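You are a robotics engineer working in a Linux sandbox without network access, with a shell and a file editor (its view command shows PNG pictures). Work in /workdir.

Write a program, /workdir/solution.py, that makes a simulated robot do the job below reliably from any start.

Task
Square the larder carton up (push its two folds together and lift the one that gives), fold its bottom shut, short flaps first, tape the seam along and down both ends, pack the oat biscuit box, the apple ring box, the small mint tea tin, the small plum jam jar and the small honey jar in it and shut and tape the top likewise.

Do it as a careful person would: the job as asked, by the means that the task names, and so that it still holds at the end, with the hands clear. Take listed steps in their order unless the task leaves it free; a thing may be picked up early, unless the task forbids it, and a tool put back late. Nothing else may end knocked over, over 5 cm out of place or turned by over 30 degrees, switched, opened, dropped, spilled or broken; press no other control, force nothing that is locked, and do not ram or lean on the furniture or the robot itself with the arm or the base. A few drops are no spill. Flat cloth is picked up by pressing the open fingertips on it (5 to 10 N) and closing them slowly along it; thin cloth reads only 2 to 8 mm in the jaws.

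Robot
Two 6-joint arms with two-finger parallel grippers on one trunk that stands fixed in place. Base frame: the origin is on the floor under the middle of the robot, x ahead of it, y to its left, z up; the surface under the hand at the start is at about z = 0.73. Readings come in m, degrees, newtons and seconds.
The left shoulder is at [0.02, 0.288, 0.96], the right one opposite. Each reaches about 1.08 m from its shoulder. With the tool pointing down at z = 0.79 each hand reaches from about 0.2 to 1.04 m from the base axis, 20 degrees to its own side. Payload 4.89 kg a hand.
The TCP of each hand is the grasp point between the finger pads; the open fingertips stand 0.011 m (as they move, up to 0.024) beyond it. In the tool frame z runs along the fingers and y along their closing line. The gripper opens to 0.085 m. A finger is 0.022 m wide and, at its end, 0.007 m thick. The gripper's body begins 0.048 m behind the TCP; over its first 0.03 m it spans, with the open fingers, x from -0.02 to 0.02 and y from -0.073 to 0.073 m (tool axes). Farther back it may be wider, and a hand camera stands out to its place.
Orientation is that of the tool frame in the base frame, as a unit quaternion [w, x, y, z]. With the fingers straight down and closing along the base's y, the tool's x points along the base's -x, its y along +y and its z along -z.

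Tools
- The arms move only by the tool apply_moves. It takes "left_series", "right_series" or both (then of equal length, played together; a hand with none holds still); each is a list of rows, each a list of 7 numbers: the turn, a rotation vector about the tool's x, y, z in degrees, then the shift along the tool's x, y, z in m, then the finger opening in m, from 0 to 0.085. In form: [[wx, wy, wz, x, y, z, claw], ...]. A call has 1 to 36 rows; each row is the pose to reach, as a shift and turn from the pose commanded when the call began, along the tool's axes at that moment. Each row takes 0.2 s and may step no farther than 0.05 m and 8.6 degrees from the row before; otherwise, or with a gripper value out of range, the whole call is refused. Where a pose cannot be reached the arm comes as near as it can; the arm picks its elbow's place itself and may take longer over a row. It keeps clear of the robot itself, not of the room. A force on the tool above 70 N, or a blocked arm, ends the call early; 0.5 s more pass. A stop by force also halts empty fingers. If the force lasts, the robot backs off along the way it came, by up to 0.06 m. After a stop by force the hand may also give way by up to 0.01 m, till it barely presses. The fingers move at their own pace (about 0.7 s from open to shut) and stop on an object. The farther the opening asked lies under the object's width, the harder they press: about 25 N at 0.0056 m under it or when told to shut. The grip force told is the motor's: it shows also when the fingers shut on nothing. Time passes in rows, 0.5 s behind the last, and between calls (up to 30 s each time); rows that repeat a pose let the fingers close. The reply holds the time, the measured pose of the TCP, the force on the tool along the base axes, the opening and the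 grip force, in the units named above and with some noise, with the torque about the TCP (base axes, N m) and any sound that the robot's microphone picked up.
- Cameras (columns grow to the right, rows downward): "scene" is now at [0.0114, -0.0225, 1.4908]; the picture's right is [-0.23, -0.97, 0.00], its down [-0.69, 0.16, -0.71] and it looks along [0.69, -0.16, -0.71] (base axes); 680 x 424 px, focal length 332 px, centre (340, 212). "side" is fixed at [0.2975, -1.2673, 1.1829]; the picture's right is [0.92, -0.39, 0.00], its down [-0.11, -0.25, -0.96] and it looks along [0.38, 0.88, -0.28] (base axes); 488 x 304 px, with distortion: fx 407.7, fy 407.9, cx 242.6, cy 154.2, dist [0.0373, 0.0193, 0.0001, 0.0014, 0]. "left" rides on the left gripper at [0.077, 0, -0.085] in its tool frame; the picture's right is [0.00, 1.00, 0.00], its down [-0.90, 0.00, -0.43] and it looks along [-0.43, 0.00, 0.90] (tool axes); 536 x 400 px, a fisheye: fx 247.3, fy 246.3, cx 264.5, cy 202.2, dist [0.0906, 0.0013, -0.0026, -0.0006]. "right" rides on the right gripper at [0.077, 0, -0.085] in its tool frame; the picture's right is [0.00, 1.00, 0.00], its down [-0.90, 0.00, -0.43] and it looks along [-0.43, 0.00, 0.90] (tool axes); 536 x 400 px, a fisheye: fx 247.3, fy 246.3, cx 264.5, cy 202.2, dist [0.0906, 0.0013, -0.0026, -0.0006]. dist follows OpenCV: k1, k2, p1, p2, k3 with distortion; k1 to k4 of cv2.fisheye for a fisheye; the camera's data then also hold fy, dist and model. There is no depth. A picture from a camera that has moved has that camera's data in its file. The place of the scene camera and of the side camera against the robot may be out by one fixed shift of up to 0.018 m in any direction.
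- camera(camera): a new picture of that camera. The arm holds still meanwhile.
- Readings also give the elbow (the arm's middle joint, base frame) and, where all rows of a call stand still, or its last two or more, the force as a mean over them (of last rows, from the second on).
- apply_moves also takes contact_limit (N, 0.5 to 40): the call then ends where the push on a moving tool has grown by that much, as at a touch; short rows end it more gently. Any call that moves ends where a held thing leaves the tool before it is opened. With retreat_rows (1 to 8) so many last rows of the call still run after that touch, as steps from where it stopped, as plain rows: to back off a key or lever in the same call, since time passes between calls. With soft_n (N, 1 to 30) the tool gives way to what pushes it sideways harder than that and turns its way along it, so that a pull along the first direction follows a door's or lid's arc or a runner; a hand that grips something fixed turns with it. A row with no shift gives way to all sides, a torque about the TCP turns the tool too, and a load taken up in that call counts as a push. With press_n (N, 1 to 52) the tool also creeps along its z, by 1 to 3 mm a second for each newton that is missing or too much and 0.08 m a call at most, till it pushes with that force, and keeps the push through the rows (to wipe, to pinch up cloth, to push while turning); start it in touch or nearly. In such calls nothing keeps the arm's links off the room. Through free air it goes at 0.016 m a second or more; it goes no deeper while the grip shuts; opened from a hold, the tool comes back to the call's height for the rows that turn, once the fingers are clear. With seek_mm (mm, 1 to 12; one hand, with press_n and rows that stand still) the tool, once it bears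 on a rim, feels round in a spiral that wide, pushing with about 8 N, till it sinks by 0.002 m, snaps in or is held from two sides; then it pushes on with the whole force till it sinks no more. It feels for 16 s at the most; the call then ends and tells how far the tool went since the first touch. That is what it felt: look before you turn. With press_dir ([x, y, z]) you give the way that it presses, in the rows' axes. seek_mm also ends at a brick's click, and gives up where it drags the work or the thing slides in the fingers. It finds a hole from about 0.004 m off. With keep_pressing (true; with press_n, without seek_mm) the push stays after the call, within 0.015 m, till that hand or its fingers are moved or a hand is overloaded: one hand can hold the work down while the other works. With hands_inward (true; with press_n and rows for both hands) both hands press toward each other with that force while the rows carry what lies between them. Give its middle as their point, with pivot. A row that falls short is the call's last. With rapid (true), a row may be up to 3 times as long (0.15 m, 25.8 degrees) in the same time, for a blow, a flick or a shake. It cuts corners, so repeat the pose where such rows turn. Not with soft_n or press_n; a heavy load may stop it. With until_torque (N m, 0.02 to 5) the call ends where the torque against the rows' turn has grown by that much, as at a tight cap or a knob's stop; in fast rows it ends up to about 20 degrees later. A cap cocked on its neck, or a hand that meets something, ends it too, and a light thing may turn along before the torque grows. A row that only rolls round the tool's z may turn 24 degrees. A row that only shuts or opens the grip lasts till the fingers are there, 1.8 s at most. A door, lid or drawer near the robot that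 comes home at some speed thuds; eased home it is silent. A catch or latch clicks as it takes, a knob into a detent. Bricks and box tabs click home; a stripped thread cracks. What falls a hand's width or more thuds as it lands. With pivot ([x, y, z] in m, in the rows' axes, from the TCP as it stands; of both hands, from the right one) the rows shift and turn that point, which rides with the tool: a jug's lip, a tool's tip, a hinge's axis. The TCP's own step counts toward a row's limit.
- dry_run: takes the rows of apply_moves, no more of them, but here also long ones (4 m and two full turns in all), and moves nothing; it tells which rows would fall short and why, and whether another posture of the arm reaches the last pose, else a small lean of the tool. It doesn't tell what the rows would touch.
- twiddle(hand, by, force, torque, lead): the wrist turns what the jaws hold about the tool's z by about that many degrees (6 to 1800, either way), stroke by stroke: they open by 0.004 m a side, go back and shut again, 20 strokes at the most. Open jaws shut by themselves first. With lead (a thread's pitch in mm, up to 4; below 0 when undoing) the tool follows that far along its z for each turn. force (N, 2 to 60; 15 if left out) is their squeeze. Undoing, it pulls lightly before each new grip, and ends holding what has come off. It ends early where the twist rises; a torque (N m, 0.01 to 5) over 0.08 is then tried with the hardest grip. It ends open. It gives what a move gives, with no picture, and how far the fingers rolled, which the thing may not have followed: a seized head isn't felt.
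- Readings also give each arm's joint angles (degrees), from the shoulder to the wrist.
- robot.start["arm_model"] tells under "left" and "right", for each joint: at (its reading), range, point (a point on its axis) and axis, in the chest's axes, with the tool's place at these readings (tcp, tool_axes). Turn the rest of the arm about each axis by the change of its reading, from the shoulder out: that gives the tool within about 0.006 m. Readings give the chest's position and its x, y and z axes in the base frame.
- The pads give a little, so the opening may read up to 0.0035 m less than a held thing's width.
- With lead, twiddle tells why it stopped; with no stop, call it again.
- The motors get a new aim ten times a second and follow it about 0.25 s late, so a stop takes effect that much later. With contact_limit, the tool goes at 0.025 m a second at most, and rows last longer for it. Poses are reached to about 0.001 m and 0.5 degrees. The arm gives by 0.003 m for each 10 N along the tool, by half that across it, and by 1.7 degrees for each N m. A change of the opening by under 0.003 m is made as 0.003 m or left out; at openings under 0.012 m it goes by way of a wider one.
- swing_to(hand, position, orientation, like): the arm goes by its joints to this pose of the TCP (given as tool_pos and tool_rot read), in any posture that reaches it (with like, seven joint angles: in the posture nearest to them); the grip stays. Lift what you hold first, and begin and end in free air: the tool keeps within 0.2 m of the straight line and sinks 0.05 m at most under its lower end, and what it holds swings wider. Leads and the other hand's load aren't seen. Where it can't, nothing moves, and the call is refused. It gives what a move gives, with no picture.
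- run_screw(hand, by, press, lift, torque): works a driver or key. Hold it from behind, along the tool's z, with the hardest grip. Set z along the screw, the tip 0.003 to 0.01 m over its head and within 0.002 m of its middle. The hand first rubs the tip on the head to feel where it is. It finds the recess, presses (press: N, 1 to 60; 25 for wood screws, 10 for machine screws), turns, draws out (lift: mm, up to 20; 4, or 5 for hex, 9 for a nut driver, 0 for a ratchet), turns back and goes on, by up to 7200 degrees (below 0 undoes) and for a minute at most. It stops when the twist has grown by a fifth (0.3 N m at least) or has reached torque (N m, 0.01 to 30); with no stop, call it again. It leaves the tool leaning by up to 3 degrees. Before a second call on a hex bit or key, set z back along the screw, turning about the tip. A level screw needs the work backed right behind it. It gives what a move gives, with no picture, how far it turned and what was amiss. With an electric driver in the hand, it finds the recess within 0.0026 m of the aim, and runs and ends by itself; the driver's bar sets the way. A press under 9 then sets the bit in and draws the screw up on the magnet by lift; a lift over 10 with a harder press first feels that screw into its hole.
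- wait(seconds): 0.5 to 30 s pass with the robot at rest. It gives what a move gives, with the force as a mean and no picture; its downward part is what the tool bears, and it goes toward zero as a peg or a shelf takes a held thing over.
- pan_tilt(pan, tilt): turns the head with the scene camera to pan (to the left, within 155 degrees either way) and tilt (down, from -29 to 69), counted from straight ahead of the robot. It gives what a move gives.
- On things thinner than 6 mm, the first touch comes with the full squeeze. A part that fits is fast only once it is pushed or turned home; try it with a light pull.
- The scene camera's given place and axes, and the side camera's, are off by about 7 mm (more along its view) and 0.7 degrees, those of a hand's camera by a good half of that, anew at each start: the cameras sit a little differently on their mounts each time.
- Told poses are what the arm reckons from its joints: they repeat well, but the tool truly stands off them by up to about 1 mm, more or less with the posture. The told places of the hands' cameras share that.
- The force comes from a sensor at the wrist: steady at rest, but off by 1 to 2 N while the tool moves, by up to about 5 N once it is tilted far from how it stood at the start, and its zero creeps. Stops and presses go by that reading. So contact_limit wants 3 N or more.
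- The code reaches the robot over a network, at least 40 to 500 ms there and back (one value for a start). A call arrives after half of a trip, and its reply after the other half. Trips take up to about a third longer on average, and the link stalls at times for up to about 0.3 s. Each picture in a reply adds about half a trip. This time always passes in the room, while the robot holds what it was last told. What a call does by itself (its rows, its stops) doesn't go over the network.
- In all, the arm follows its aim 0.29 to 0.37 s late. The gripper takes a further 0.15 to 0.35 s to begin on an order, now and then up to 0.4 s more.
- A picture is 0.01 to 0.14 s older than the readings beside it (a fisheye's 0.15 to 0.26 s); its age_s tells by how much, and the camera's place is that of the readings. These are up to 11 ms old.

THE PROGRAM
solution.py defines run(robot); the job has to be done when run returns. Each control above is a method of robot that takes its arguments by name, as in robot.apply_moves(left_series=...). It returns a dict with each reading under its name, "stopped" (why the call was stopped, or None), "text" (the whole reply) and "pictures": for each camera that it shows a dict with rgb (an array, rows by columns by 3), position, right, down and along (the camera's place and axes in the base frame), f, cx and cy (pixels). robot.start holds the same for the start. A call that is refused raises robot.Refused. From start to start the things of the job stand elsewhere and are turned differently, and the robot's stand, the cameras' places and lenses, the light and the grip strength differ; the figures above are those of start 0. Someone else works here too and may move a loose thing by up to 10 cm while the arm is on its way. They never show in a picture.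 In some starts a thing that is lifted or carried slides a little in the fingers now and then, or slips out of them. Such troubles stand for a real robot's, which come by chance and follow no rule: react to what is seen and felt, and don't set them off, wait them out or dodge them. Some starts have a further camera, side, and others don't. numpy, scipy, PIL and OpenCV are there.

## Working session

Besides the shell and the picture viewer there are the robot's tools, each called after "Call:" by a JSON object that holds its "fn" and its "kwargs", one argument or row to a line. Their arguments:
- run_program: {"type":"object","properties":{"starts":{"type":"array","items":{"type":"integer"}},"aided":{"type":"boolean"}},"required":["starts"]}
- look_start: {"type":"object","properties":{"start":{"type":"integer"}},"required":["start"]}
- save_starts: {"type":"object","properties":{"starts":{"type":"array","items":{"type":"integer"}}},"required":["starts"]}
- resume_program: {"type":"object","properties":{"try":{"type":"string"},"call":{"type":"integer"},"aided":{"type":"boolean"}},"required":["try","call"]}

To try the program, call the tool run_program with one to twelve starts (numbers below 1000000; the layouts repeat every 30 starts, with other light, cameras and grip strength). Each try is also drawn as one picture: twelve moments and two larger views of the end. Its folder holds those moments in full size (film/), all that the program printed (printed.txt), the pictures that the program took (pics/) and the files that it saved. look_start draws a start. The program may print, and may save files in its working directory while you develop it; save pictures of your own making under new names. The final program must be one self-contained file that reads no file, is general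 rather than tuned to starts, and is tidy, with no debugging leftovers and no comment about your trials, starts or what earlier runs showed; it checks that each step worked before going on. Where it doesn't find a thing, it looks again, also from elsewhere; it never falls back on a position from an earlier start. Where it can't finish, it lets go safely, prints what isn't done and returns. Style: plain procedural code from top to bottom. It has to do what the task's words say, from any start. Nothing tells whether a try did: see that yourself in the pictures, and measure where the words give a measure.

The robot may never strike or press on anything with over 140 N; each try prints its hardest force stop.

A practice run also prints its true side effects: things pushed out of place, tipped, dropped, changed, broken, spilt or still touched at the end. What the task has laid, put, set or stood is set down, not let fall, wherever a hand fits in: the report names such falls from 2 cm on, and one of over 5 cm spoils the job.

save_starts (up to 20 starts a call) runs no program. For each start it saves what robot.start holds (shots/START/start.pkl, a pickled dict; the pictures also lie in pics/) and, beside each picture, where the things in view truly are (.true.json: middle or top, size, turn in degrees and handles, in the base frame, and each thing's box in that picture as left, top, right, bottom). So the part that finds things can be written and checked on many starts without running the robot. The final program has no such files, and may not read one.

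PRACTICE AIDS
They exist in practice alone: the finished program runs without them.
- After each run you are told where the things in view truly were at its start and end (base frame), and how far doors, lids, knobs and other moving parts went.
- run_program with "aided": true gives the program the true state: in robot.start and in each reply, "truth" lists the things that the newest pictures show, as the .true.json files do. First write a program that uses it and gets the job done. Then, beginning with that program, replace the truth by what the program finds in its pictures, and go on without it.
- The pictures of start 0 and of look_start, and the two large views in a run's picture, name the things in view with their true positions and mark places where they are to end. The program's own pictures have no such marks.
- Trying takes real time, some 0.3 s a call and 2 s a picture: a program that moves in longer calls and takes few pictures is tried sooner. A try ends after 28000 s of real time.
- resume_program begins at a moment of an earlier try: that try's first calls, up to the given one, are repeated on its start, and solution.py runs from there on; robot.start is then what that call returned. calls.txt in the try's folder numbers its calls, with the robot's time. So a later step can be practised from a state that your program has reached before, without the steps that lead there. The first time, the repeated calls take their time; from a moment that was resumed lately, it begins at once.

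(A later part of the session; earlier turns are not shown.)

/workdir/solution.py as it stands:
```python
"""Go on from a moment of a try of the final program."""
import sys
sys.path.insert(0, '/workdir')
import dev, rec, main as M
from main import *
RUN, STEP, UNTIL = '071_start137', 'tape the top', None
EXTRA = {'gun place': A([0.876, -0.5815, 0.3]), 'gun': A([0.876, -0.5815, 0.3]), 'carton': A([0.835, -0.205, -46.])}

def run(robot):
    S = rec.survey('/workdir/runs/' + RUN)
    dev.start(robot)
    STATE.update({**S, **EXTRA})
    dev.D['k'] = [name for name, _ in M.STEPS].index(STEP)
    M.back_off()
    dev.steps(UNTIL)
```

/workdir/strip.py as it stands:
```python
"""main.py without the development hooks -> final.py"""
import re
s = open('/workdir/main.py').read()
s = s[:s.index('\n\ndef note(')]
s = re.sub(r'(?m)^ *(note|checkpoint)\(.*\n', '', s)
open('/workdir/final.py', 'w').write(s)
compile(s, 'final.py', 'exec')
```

View /tmp/v.png

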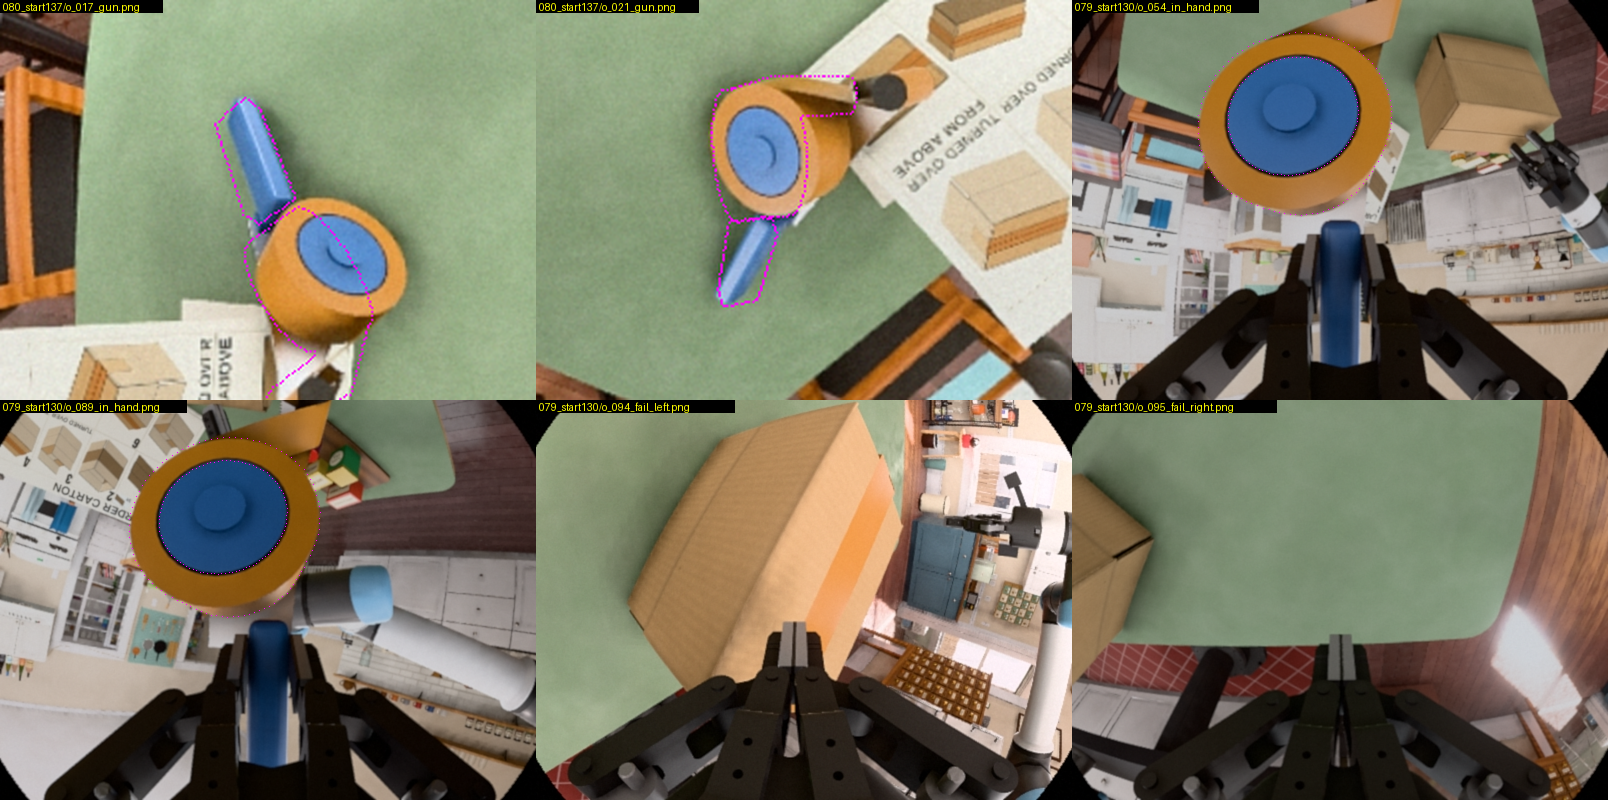

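```bash
cd /workdir && ls && cat build.sh fakeall.sh && wc -l src/*.py
```

```text
__pycache__
build.sh
cam.py
coarse.pkl
data.py
dev.py
ed.py
exp_drop.py
exp_edge.py
exp_from.py
exp_gunback.py
exp_gundrop.py
exp_lay.py
exp_long.py
exp_looks.py
exp_peek.py
exp_square.py
exp_stand.py
exp_tape1.py
fake.py
fakeall.sh
feas.py
final.py
final_065.py
g1.py
g10.py
g11.py
g2.py
g3.py
g4.py
g5.py
g6.py
g7.py
g8.py
g9.py
lay.py
leaf.pkl
lib.py
main.py
offs.sh
ov.py
pics
rec.py
rolls.py
runs
sheet.py
shots
show.py
solution.py
src
src_057
src_062
src_064
src_065
src_071
src_076
start0
strip.py
t102.py
t102b.py
t103.py
t136.py
t140.py
t140b.py
t147.py
t148.py
t151.py
t_close.py
t_col.py
t_crowd.py
t_false.py
t_fit.py
t_flap.py
t_goods.py
t_gunfull.py
t_gunreach.py
t_gunroom.py
t_hue2.py
t_hues.py
t_jaws.py
t_laid.py
t_lay.py
t_leaf.py
t_leaf2.py
t_left.py
t_margin.py
t_rim.py
t_rim2.py
t_rimreach.py
t_rr2.py
t_slide.py
t_stance.py
t_table.py
tru.py
vis.py
walls.py
work.pkl
wrapper.py
#!/bin/sh
cat /workdir/src/*.py > /workdir/main.py
#!/bin/sh
seq 0 29 | xargs -P 2 -n 3 python3 fake.py > /tmp/fake.txt 2>&1
python3 - <<'E'
import re
t=open('/tmp/fake.txt').read()
b=sorted(re.split(r'(?m)^(?=--- )',t)[1:], key=lambda x:int(x.split()[1]))
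print(re.sub(r' +',' ',''.join(x if x.count('\n')>1 else x.replace('\n',' ') for x in b).replace('-45. ','').replace('work ',''))[:7000])
E
  266 src/a_base.py
  273 src/b_sight.py
  107 src/c_find.py
  278 src/d_carton.py
  394 src/e_tape.py
  215 src/f_pack.py
   98 src/g_run.py
 1631 total
```

```bash
cd /workdir && ./build.sh && python strip.py && cp final.py solution.py && wc solution.py && time sh fakeall.sh; grep -ciE 'cannot|!!|error' /tmp/fake.txt
```

```text
 1596  9935 77061 solution.py
--- 0 [ 0.73 -0.27 ] t=1179 cpu=12 6 --- 1 [ 0.82 -0.21 ] t=1263 cpu=16 8 --- 2 [ 0.78 -0.18 ] t=1119 cpu=12 5 --- 3 [ 0.84 -0.17 -46. ] t=1374 cpu=18 10 --- 4 [ 0.64 -0.19 ] t=1183 cpu=14 6 --- 5 [ 0.78 -0.28 ] t=1268 cpu=17 8 --- 6 [ 0.74 -0.17 ] t=1346 cpu=18 10 --- 7 [ 0.87 -0.33 -49. ] t=1131 cpu=13 5
 square the carton up left knuckle plum 4 touch_down:672
 square the carton up left fore mint 2 square_up:717
--- 8 [ 0.77 -0.23 ] t=1270 cpu=16 8 --- 9 [ 0.72 -0.19 ] t=1268 cpu=17 8 --- 10 [ 0.77 -0.27 ] t=1280 cpu=16 8 --- 11 [ 0.74 -0.25 ] t=1137 cpu=13 5 --- 12 [ 0.74 -0.35 ] t=1136 cpu=13 5 --- 13 [ 0.76 -0.19 ] t=1120 cpu=11 5 --- 14 [ 0.77 -0.31 ] t=1178 cpu=11 6 --- 15 [ 0.78 -0.25 ] t=1132 cpu=13 5 --- 16 [ 0.75 -0.22 ] t=1176 cpu=12 6
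 square the carton up left knuckle plum 8 square_up:720
--- 17 [ 0.84 -0.24 -46. ] t=1261 cpu=16 8
 square the carton up left knuckle plum 6 square_up:720
--- 18 [ 0.75 -0.27 ] t=1133 cpu=12 5 --- 19 [ 0.74 -0.27 ] t=1227 cpu=15 7 --- 20 [ 0.8 -0.28 ] t=1350 cpu=17 9
 square the carton up right joint gun 4 touch_down:672
--- 21 [ 0.84 -0.17 -46. ] t=1382 cpu=19 10 --- 22 [ 0.84 -0.24 -46. ] t=1223 cpu=14 7 --- 23 [ 0.78 -0.14 ] t=1249 cpu=14 8
 square the carton up left knuckle plum 3 square_up:717
 square the carton up left knuckle honey 4 square_up:720
--- 24 [ 0.78 -0.3 ] t=1132 cpu=12 5 --- 25 [ 0.68 -0.26 ] t=1170 cpu=13 6 --- 26 [ 0.89 -0.3 -50. ] t=1296 cpu=17 8 min:l(0, 40, 0, 0.02) --- 27 [ 0.78 -0.21 ] t=1212 cpu=14 7 --- 28 [ 0.73 -0.25 ] t=1120 cpu=12 5
 square the carton up right knuckle gun 5 touch_down:672
--- 29 [ 0.79 -0.18 ] t=1190 cpu=14 6 
0
real	3m53.156s
user	7m19.017s
sys	0m1.579s
```

```bash
cd /workdir && sed -n 1,540p final.py
```

```text
"""Square a flat carton up, shut and tape its bottom, pack five groceries, shut and tape its top.

Lengths are in metres and angles in degrees. A pose on the table is (x, y, yaw). The carton's
own x runs along its seam, away from the left arm. A hand's aim is (position, axes, opening).
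"""
from functools import partial
from itertools import product

import cv2
import numpy as np
from scipy.optimize import minimize
from scipy.spatial.transform import Rotation

A = np.array
X, Y, UP = np.eye(3)
TABLE = 0.73
BOARD = 0.01
CLEAR = 1.07
OPEN = 0.085
BASE = {'left': A([0.06, 0.42, 0.96]), 'right': A([0.06, -0.42, 0.96])}
JOINT_RANGE = A([[-165, 165], [-90, 107], [18, 159], [-61, 268], [15, 165], [-172, 172]])
CAMERA_IN_TOOL = A([0.077, 0, -0.085])

# The carton: inner half sizes, flaps, and the creases' distances from the middle of the walls.
HALF_X, HALF_Y, FLAP, CARD = 0.11, 0.075, 0.075, 0.0034
SHORT_CREASE, LONG_CREASE = 0.0465, 0.0505
MIDDLE = {'bottom': 0.8557, 'top': 0.7822}
FLOOR = TABLE + 2 * CARD

# The tape gun as it lies: x from handle to nose, z up from its middle.
GUN_MIDDLE = 0.029
GUN_GRIP = A([-0.053, -0.017, -0.002])
GUN_KNOB = A([0.036, 0.008, 0.0515])
GUN_NOSE = A([0.153, -0.051, -0.029])
ROLLER = A([0.142, -0.051, -0.001])
ROLLER_RADIUS = 0.012
GUN_SLANT, GUN_TIP = 42, 54
TAB = 0.058

# The goods in packing order, with their places in the carton: along the seam, and on which side of it.
PLACES = {'oat biscuit box': (-0.049, -1), 'apple ring box': (0.054, -1), 'mint tea tin': (0.0, 1),
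          'plum jam jar': (-0.067, 1), 'honey jar': (0.067, 1)}
HUES = dict(zip(PLACES, ('yellow', 'ruddy', 'green', 'ruddy', 'yellow')))
LIFT = 0.09

STATE = {}


class Failed(Exception):
    """A step did not work."""


# ---------------------------------------------------------------- geometry

def unit(v):
    return A(v, float) / np.linalg.norm(v)


def level(v):
    return unit([v[0], v[1], 0])


def cos(angle):
    return np.cos(np.radians(angle))


def sin(angle):
    return np.sin(np.radians(angle))


def rot(axis, angle):
    return Rotation.from_rotvec(unit(axis) * angle, degrees=True).as_matrix()


def turn_between(first, second):
    return Rotation.from_matrix(first.T @ second).as_rotvec(degrees=True)


def frame(fingers, camera):
    """Tool axes with the fingers along one direction and the camera toward another."""
    z = unit(fingers)
    x = unit(camera - z * np.dot(camera, z))
    return np.column_stack([x, np.cross(z, x), z])


def placed(points, pose, height=TABLE):
    return A(points, float) @ rot(UP, pose[2]).T + [pose[0], pose[1], height]


def axes_of(pose):
    return rot(UP, pose[2]).T[:2]


def tip_at(point, axes, opening=0.0, across=(0, 0)):
    """The aim that brings the fingertips, or a point across their end, to this point."""
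    beyond = np.sqrt(0.05715 ** 2 - (opening / 2 - 0.0062) ** 2) - 0.0333
    return point - axes @ [*across, beyond], axes, opening


def shifted(aim, shift):
    return aim[0] + shift, aim[1], aim[2]


def joints_for(hand, position, axes):
    """The six joint angles for a tool pose, or None where the arm cannot take it."""
    side = np.sign(BASE[hand][1])
    z = axes[:, 2]
    wrist = position - 0.242 * z - BASE[hand]
    heading = np.degrees(np.arctan2(wrist[1], wrist[0]) + side * np.arcsin(min(1, 0.134 / np.hypot(*wrist[:2]))))
    out, across = rot(UP, heading).T[:2]
    link = np.cross(across, unit(np.dot(z, across) * across - z))
    x, y = np.dot(wrist - 0.1 * link, out), wrist[2] - 0.1 * link[2]
    bend = (x * x + y * y - 0.425 ** 2 - 0.392 ** 2) / (2 * 0.425 * 0.392)
    if abs(bend) > 1:
        return None
    elbow = np.arccos(bend)
    lift = np.arctan2(x, y) - np.arctan2(0.392 * np.sin(elbow), 0.425 + 0.392 * bend)
    pitch = (lift + elbow - np.arctan2(-link[2], np.dot(link, out)) + 1.33) % (2 * np.pi) - 1.33
    roll = np.arctan2(side * np.dot(np.cross(link, axes[:, 0]), z), -np.dot(link, axes[:, 0]))
    return np.append(-side * heading, np.degrees([lift, elbow, pitch, np.arccos(-side * np.dot(z, across)), roll]))


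def skeleton(hand, joints):
    """The arm's bends from the elbow to the TCP, and the tool's axes."""
    side = np.sign(BASE[hand][1])
    out, across = rot(UP, -side * joints[0]).T[:2]
    lift, forearm = joints[1], joints[1] + joints[2]
    link = cos(forearm - joints[3]) * out - sin(forearm - joints[3]) * UP
    z = -side * cos(joints[4]) * across - sin(joints[4]) * np.cross(link, across)
    limbs = [0.425 * (sin(lift) * out + cos(lift) * UP), 0.392 * (sin(forearm) * out + cos(forearm) * UP),
             -side * 0.134 * across, 0.1 * link, 0.242 * z]
    return BASE[hand] + np.cumsum(limbs, axis=0), frame(z, rot(-side * z, joints[5]) @ -link)


def reaches(hand, *aims):
    """Whether the arm can go through these aims without a jump of its wrist."""
    before = None
    for aim in aims:
        joints = joints_for(hand, *aim[:2])
        if joints is None or np.any(joints < JOINT_RANGE[:, 0]) or np.any(joints > JOINT_RANGE[:, 1]):
            return False
        if before is not None and abs(joints[5] - before[5]) > 180:
            return False
        before = joints
    return True


def first_in_reach(hand, choices, aims_for):
    for choice in choices:
        if reaches(hand, *aims_for(choice)):
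            return choice
    raise Failed(f'the {hand} hand cannot reach')


# ---------------------------------------------------------------- motion

def read_aim(hand):
    reply = STATE['reply']
    w, x, y, z = reply[hand + '_tool_rot']
    return A(reply[hand + '_tool_pos'], float), Rotation.from_quat([x, y, z, w]).as_matrix(), STATE[hand][2]


def force(hand):
    return A(STATE['reply'][hand + '_contact_force'], float)


def rows_along(way, step, turn):
    rows = [{hand: STATE[hand] for hand in way[0]}]
    for goal in way:
        start = rows[-1]
        turns = {hand: turn_between(start[hand][1], goal[hand][1]) for hand in goal}
        count = max(max(np.linalg.norm(goal[hand][0] - start[hand][0]) / step, np.linalg.norm(turns[hand]) / turn, 1) for hand in goal)
        for share in np.linspace(0, 1, int(np.ceil(count - 1e-6)) + 1)[1:]:
            rows.append({hand: (start[hand][0] + share * (goal[hand][0] - start[hand][0]),
                                start[hand][1] @ Rotation.from_rotvec(share * turns[hand], degrees=True).as_matrix(),
                                goal[hand][2]) for hand in goal})
    return rows[1:]


def play(way, step=0.04, turn=8.0, hold=0, touch=None):
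    """Take one or both hands through a list of {hand: aim}. Tells whether a touch ended it."""
    rows = rows_along(way, step, turn)
    rows += rows[-1:] * hold
    while rows:
        part, rows = rows[:36], rows[36:]
        call = {'contact_limit': touch} if touch else {}
        for hand in part[0]:
            position, axes, _ = STATE[hand]
            call[hand + '_series'] = [[*turn_between(axes, row[hand][1]).tolist(), *(axes.T @ (row[hand][0] - position)).tolist(),
                                       float(row[hand][2])] for row in part]
        STATE['reply'] = STATE['robot'].apply_moves(**call)
        STATE.update(part[-1])
        STATE['heard'] += STATE['reply']['text'].partition('heard')[2].partition('\n')[0]
        stop = STATE['reply']['stopped']
        for hand in part[0]:
            position, axes, _ = read_aim(hand)
            slack = 0.003 if f'{hand} hand out of reach' in STATE['reply']['text'] else 0.04
            if np.linalg.norm(position - STATE[hand][0]) > slack or np.linalg.norm(turn_between(axes, STATE[hand][1])) > 10:
                stop = stop or f'the {hand} hand cannot reach'
        if stop:
            STATE.update({hand: read_aim(hand) for hand in (BASE if STATE['reply']['stopped'] else part[0])})
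            if 'as much as was asked' in stop:
                return True
            if 'left the tool' not in stop:
                raise Failed(stop)
            if any(hand in stop for hand in STATE['put down']):
                STATE['put down'] = {}
                raise Failed('it slipped out of the fingers')
            done = np.argmin([sum(np.linalg.norm(row[hand][0] - STATE[hand][0]) for hand in row) for row in part])
            rows = rows_along(part[done:] + rows, step, turn)
    return False


def move(hand, *aims, **options):
    return play([{hand: aim} for aim in aims], **options)


def nudge(hand, shift, **options):
    return move(hand, shifted(STATE[hand], shift), **options)


def set_jaws(hand, opening):
    move(hand, (*STATE[hand][:2], opening), hold=3)
    return STATE['reply'][hand + '_width']


def raised(hand, aim, height):
    """The aim brought up to a height; drawn toward the shoulder, and rolled off the wrist's stop, as far as the reach needs."""
    joints = joints_for(hand, *aim[:2])
    roll = 0 if joints is None else joints[5]
    lift = UP * max(0, height - aim[0][2])
    home = level(BASE[hand] - aim[0])
    for turn, pull in product((0, 20, -20), np.arange(0, 0.3, 0.01)):
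        high = aim[0] + lift + pull * home, aim[1] @ rot(UP, turn), aim[2]
        if reaches(hand, high) and abs(joints_for(hand, *high[:2])[5] - roll) < 180:
            return high
    raise Failed(f'the {hand} hand cannot reach')


def travel(hand, aim, height=CLEAR):
    """Up, across by the joints, and down to the aim. There, in free air, any drift of the commanded pose is taken out."""
    start, end = raised(hand, STATE[hand], height), raised(hand, aim, height)
    first, last = joints_for(hand, *start[:2]), joints_for(hand, *end[:2])
    way = [start]
    for share in np.linspace(0, 1, 120)[1:-1]:
        (*_, position), axes = skeleton(hand, first + share * (last - first))
        if np.linalg.norm(position - way[-1][0]) > 0.034 or np.linalg.norm(turn_between(way[-1][1], axes)) > 6.4:
            way.append((position, axes, aim[2]))
    move(hand, *way, end, aim, step=0.045, turn=8.4, hold=2)
    position, axes, _ = read_aim(hand)
    if np.linalg.norm(position - aim[0]) > 0.0025 or np.linalg.norm(turn_between(axes, aim[1])) > 0.6:
        STATE[hand] = read_aim(hand)
        move(hand, aim, hold=2)


def parking(hand):
    return BASE[hand] * [6, 1.2, 1.15], frame(-UP, -X), OPEN


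def park(*hands):
    for hand in hands:
        if np.linalg.norm(STATE[hand][0] - parking(hand)[0]) > 0.01:
            travel(hand, parking(hand))


# ---------------------------------------------------------------- sight

def within(values, low, high, soft):
    return np.clip(np.minimum(values - low, high - values) / soft + 0.5, 0, 1).astype(np.float32)


def develop(picture):
    """A picture's camera data and colour layers. Colours count relative to the green table."""
    rgb = np.log(cv2.GaussianBlur(picture['rgb'].astype(np.float32), (0, 0), 0.7) + 4)
    red, blue, light = rgb[..., 0] - rgb[..., 1], rgb[..., 2] - rgb[..., 1], rgb[..., 1]
    green = (red < 0.02) & (red > -0.3) & (blue < -0.12) & (blue > -0.45) & (light > 3.6)
    usual = [np.median(layer[green]) for layer in (red, blue, light)] if green.sum() > 1500 else (-0.12, -0.26, 5.0)
    red, blue, light = red - usual[0], blue - usual[1], light - usual[2]
    lit = within(light, -1.7, 9, 0.4)
    table = within(red, -0.2, 0.13, 0.06) * within(blue, -0.2, 0.13, 0.06) * lit
    mint = within(red, -9, -0.12, 0.08) * within(light, -2.5, 9, 0.4)
    scarlet = within(red + blue, 0.6, 9, 0.2) * within(light + red, 0.1, 9, 0.2)
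    wood = within(red, 0.08, 0.62, 0.06) * within(blue, 0.25 * light - 0.17, 0.11, 0.08) * within(light, -9, -0.05, 0.1)
    return {
        'eye': A(picture['position'], float),
        'axes': np.column_stack([picture['right'], picture['down'], picture['along']]),
        'focal': (picture['f'], picture.get('fy', picture['f'])),
        'centre': (picture['cx'], picture['cy']),
        'fisheye': picture['dist'] if picture.get('model') == 'fisheye' else None,
        'table': table,
        'goods': np.clip(1 - table - wood + mint, 0, 1),
        'card': within(red, 0.16, 0.65, 0.2) * within(blue, -0.7, 0.07, 0.14) * lit,
        'blue': within(blue - red, 0.42, 9, 0.3) * lit,
        'orange': np.clip(2 * (red - blue), 0, 2.2).astype(np.float32) * lit,
        'tape': within(blue, -9, -0.22, 0.1) * within(red, 0.4, 1.2, 0.1),
        'red': scarlet,
        'ruddy': within(red, 0.7, 9, 0.1),
        'yellow': within(blue - 0.25 * light, -9, -0.25, 0.1) * within(red, 0.15, 0.7, 0.1),
        'green': mint,
        'label': within(red + blue, -9, 0.6, 0.2),
        'white': within(blue, 0.08, 0.5, 0.06) * within(light, 0.15, 9, 0.1),
        'bright': (3 * light + 1.5 * red).astype(np.float32),
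    }


def remounted(view, error):
    """The view with its camera shifted and turned on its mount."""
    return dict(view, eye=view['eye'] + view['axes'] @ error[:3],
                axes=view['axes'] @ Rotation.from_rotvec(error[3:], degrees=True).as_matrix())


def snap(camera):
    view = remounted(develop(STATE['robot'].camera(camera=camera)['pictures'][camera]), STATE['mount'][camera])
    return dict(view, eye=view['eye'] + STATE['scene shift']) if camera == 'scene' else view


def look(hand, target, height, swivel=35):
    """Bring a hand's camera over a point, as nearly as the arm reaches, and take a picture."""
    out = level(target - BASE[hand])

    def aim(pull):
        eye = target + UP * height - out * pull
        axes = frame(target - eye, rot(UP, -swivel * np.sign(BASE[hand][1])) @ out) @ rot(Y, 10)
        return eye - axes @ CAMERA_IN_TOOL, axes, OPEN
    travel(hand, first_in_reach(hand, map(aim, np.arange(0, 0.5, 0.02)), lambda a: [a]))
    return snap(hand)


def pixels(view, points):
    seen = (points - view['eye']).astype(np.float32) @ view['axes'].astype(np.float32)
    if view['fisheye'] is None:
        scale = 1 / np.maximum(seen[..., 2], 1e-3)
    else:
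        off = np.hypot(seen[..., 0], seen[..., 1]) + 1e-9
        angle = np.arctan2(off, seen[..., 2])
        scale = angle * np.polyval([*view['fisheye'][::-1], 1], angle * angle) / off
    return [(view['centre'][i] + view['focal'][i] * scale * seen[..., i]).astype(np.float32) for i in (0, 1)]


def sample(view, layer, points):
    """A layer's values where these points appear; nan outside the picture."""
    columns, rows = pixels(view, points.reshape(-1, points.shape[-2], 3))
    return cv2.remap(view[layer], columns, rows, cv2.INTER_LINEAR, borderValue=np.nan).reshape(points.shape[:-1])


def outline(view, parts, gap, count):
    """About count points so many pixels inside and outside the outline that these convex parts show together."""
    ahead = unit(parts[0].mean(0) - view['eye'])
    across = frame(ahead, view['axes'][:, 0])[:, :2]
    hulls = []
    for rays in (part - view['eye'] for part in parts):
        hulls.append(rays[cv2.convexHull((rays @ across / (rays @ ahead)[:, None]).astype(np.float32), returnPoints=False).ravel()])
    first, second = np.vstack(hulls), np.vstack([np.roll(hull, -1, 0) for hull in hulls])
    outward = np.cross(second, first)
    spans = np.linalg.norm(outward, axis=1) + 1e-12
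    outward /= spans[:, None]
    run = np.append(0, np.cumsum(spans / np.sum(first * second, axis=1)))
    at = (np.arange(count * len(parts)) + 0.5) / (count * len(parts)) * run[-1]
    edge = np.searchsorted(run, at) - 1
    points = first[edge] + (second - first)[edge] * ((at - run[edge]) / np.diff(run)[edge])[:, None]
    step = outward[edge] * gap / view['focal'][0] * np.linalg.norm(points, axis=1)[:, None]
    starts = np.cumsum([0] + [len(hull) for hull in hulls[:-1]])
    shown = (np.maximum.reduceat((points + step) @ outward.T, starts, axis=1) > 0).all(1)
    return view['eye'] + (points - step)[shown], view['eye'] + (points + step)[shown]


def agreement(view, body, pose, gap=3, count=160, shifts=0):
    """How well a body, {layer: convex parts}, matches the picture at this pose: up to 1."""
    scores = []
    for layer, parts in body.items():
        inside, outside = (sample(view, layer, rim + shifts) for rim in outline(view, [placed(part, pose) for part in parts], gap, count))
        scores.append(np.nan_to_num(np.clip(inside - outside, -0.3, 1)).mean(-1))
    return np.mean(scores, axis=0)


def polish(score, start, steps):
    size = len(steps)
    options = {'initial_simplex': np.vstack([np.zeros(size), np.eye(size)]), 'xatol': 0.04, 'adaptive': True}
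    best = minimize(lambda v: -score(start + v * A(steps)), np.zeros(size), method='Nelder-Mead', options=options)
    return start + best.x * A(steps)


def search(view, body, guess, span, turn, step):
    """The best pose of a body within span and turn of a guess, and its agreement."""
    pose = A(guess, float)
    corners = corners_of(body)
    size = np.hypot(corners[:, 0], corners[:, 1]).max()
    pixel = np.linalg.norm(placed(corners, pose).mean(0) - view['eye']) / view['focal'][0]
    for _ in range(2):
        line = np.arange(-span, span + step / 2, step)
        shifts = box(line, line, [0])
        yaws = pose[2] + np.linspace(-turn, turn, 2 * int(np.radians(turn) * size / step / 1.5 + 0.5) + 1)
        scores = A([agreement(view, body, [*pose[:2], yaw], max(1.5, step / pixel), 40, shifts[:, None]) for yaw in yaws])
        i, j = np.unravel_index(scores.argmax(), scores.shape)
        pose = np.append(pose[:2] + shifts[j, :2], yaws[i])
        span, turn, step = 2 * step, min(turn, np.degrees(3 * step / size)), step / 2
    pose = polish(lambda p: agreement(view, body, p, 1.5), pose, [0.002, 0.002, np.degrees(0.002 / size)])
    return pose, agreement(view, body, pose)


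# ---------------------------------------------------------------- the things' shapes

def box(xs, ys, zs):
    return np.stack(np.meshgrid(xs, ys, zs, indexing='ij'), -1).reshape(-1, 3).astype(float)


def slab(half_x, half_y, *heights):
    return box([-half_x, half_x], [-half_y, half_y], heights)


def disc(x, y, radius, *heights):
    return A([[x + radius * cos(angle), y + radius * sin(angle), z] for angle in range(0, 360, 15) for z in heights])


def corners_of(body):
    return np.vstack([part for parts in body.values() for part in parts])


def lying_carton(angle, shut=False):
    """The carton on a long wall, its short walls raised by this angle; origin under that wall."""
    near, far = LONG_CREASE + FLAP, LONG_CREASE + (CARD if shut else FLAP)
    half = HALF_X + CARD * sin(angle)
    lower = box([-half, half], [-near, far], [0, CARD])
    return {'card': [np.vstack([lower, lower + [2 * HALF_Y * cos(angle), 0, 2 * HALF_Y * sin(angle) + CARD]])]}


def standing_carton(end, skew=0, far=0, near=0, left=0, right=0):
    """The carton with that end up, skewed and with its short and long flaps folded by these angles."""
    middle = MIDDLE[end] - TABLE
    parts = [slab(HALF_X, HALF_Y, 0, 2 * CARD)] if end == 'top' else []
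    for side, short, long in ((1, far, left), (-1, near, right)):
        parts += [part * [side, side, 1] for part in (
            box([HALF_X, HALF_X + CARD], [-HALF_Y, HALF_Y], [0, middle + SHORT_CREASE]),
            box([-HALF_X, HALF_X], [HALF_Y, HALF_Y + CARD], [0, middle + LONG_CREASE]),
            box([0, CARD], [CARD - HALF_Y, HALF_Y - CARD], [0, FLAP]) @ rot(Y, short) + [HALF_X, 0, middle + SHORT_CREASE],
            box([-HALF_X, HALF_X], [0, CARD], [0, FLAP]) @ rot(X, -long) + [0, HALF_Y, middle + LONG_CREASE])]
    return {'card': [part @ [[1, 0, 0], [sin(skew), cos(skew), 0], [0, 0, 1]] for part in parts]}


def on_rim(points):
    """Where points of the gun are when it stands on the rim of its roll and the end of its handle."""
    return (points - GUN_KNOB * [1, 1, 0]) @ (rot(Y, -21) @ rot(X, -90)).T + 0.0545 * UP


FLAT_CARTON = {'card': [np.vstack([box([-0.11], [-0.1255, 0.1255], [0, CARD]), box([-0.111], [-0.1215, 0.1215], [0.007]),
                                   box([0.04, 0.259], [-0.1255, 0.1255], [0.0125]), box([0.259], [-0.1215, 0.1215], [0.005])])]}
GUN = {'blue': [disc(0.036, 0.008, 0.0365, 0.0515), box([-0.153, -0.032], [-0.028, -0.006], [0.009, 0.049])],
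       'orange': [disc(0.036, 0.008, 0.0545, 0.008, 0.0535)]}
TAPE_WEB = [np.vstack([disc(*ROLLER[:2], ROLLER_RADIUS, -0.024, 0.024), box([0.084], [0.033], [-0.024, 0.024])])]
GUN_ON_RIM = {'blue': [on_rim(GUN['blue'][1] - GUN_MIDDLE * UP)], 'orange': [on_rim(GUN['orange'][0] - GUN_MIDDLE * UP), on_rim(TAPE_WEB[0])]}


def stance(name, size, turn, top=None, grip=None):
    """One way for one of the goods to stand, or to lie after a fall.

    It has a size, a turn either way that covers all its yaws, looks to know it by, and a place for the fingertips.
    """
    length, width, height = size
    if 'jar' not in name:
        body = slab(length / 2, width / 2, 0, height)
    elif top:
        body = np.vstack([disc(0, 0, width / 2, 0, 0.045), disc(0, 0, 0.0235, height)])
    else:
        body = disc(0, 0, 0.025, -length / 2, length / 2) @ rot(Y, 90) + height / 2 * UP
    return {'name': name, 'size': A(size), 'turn': turn, 'looks': [top] * bool(top) + [{'goods': [body]}],
            'grip': grip or height - 0.018, 'aside': 0.022 if top else 0.036}


UPRIGHT = [
    stance('oat biscuit box', (0.095, 0.05, 0.042), 90, {'bright': [slab(0.0475, 0.025, 0.042)]}),
    stance('apple ring box', (0.085, 0.045, 0.05), 90, {'red': [slab(0.0425, 0.0225, 0.05)], 'label': [slab(0.0375, 0.0168, 0.05)]}),
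    stance('mint tea tin', (0.051, 0.051, 0.068), 45, {'bright': [slab(0.0241, 0.0241, 0.068)]}),
    stance('plum jam jar', (0.052, 0.052, 0.062), 0, {'red': [disc(0, 0, 0.0235, 0.062)]}),
    stance('honey jar', (0.052, 0.052, 0.062), 0, {'bright': [disc(0, 0, 0.0235, 0.062)]}),
]
FALLEN = [
    stance('oat biscuit box', (0.095, 0.042, 0.05), 90, {'bright': [slab(0.0475, 0.021, 0.05)]}),
    stance('apple ring box', (0.085, 0.05, 0.045), 90, {'red': [slab(0.0425, 0.025, 0.045)], 'label': [slab(0.0375, 0.0193, 0.045)]}),
    stance('mint tea tin', (0.068, 0.051, 0.051), 90),
    stance('plum jam jar', (0.062, 0.052, 0.052), 90, grip=0.019),
    stance('honey jar', (0.062, 0.052, 0.052), 90, grip=0.019),
]


def on_stand(looks, stand):
    return {layer: [part + stand * UP for part in parts] for layer, parts in looks.items()}


def hue_of(view, thing):
    """The most telling colour that shows where the thing is taken to be."""
    corners = placed(corners_of(thing['looks'][-1]), thing['pose'], TABLE + thing['stand'])
    inside = corners.mean(0) + (corners - corners.mean(0)) * np.linspace(0.2, 0.9, 12)[:, None, None]
    return next((hue for hue in ('ruddy', 'green', 'yellow') if np.nan_to_num(sample(view, hue, inside)).mean() > 0.06), None)


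def match(view, thing, looks, near, span, turn):
    """The thing where these looks fit best: with its pose, the height of what it stands on, and the agreement.

    By its outline alone it is known if its colour shows or, where glare hides all colour, if the fit is close.
    """
    pose, _ = search(view, on_stand(looks, thing.get('stand', BOARD / 2)), near, span, turn, 0.004)
    ring = placed(disc(0, 0, thing['size'][0] / 2 + 0.012, 0), pose)
    stand = thing.get('stand', BOARD * (np.nansum(sample(view, 'table', ring)) < 0.55 * np.nansum(1 - sample(view, 'goods', ring))))
    pose, score = search(view, on_stand(looks, stand), pose, 0.008, min(turn, 4), 0.002)
    thing = dict(thing, pose=pose * [1, 1, turn > 0], stand=stand)
    hue = hue_of(view, thing)
    coloured = hue == HUES[thing['name']]
    known = coloured or 'goods' not in looks or hue is None and score > 0.85
    return dict(thing, score=score, coloured=coloured, known=known, vague='goods' in looks and 'box' in thing['name'])


def blotted(view, points):
    """The view with the convex body of these points taken out of the goods' layers."""
    rim = cv2.convexHull(np.column_stack(pixels(view, outline(view, [points], 2, 40)[1])).astype(np.int32))
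    return dict(view, **{layer: cv2.fillConvexPoly(view[layer].copy(), rim, float('nan')) for layer in ('red', 'label', 'bright', 'goods')})


def find_goods(view, names, near):
    """{name: thing}, the best matches first: of the upright tops, then, with those blotted out, of all stances and looks.

    A box's outline is much the same on either face, so its top counts for more.
    """
    found = {}
    for least, stances, count in ((0.87, UPRIGHT, 1), (0.58, UPRIGHT + FALLEN, 2)):
        things = [match(view, way, looks, [*near[:2], 0], 0.22, way['turn'])
                  for way in stances if way['name'] in names and way['name'] not in found for looks in way['looks'][:count]]
        for thing in sorted(things, key=lambda thing: 0.25 * thing['vague'] - thing['score']):
            taken = any(name == thing['name'] or apart(thing, other) < 0.04 for name, other in found.items())
            if thing['known'] and thing['score'] > least and not taken and distance_to(STATE['table']['top'] & ~STATE['table']['leaflet'], thing['pose']) < 0.03:
                found[thing['name']] = thing
                view = blotted(view, placed(corners_of(thing['looks'][0]), thing['pose'], TABLE + thing['stand']))
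    return found


def apart(thing, other):
    return np.linalg.norm(thing['pose'][:2] - other['pose'][:2])


# ---------------------------------------------------------------- finding things
```

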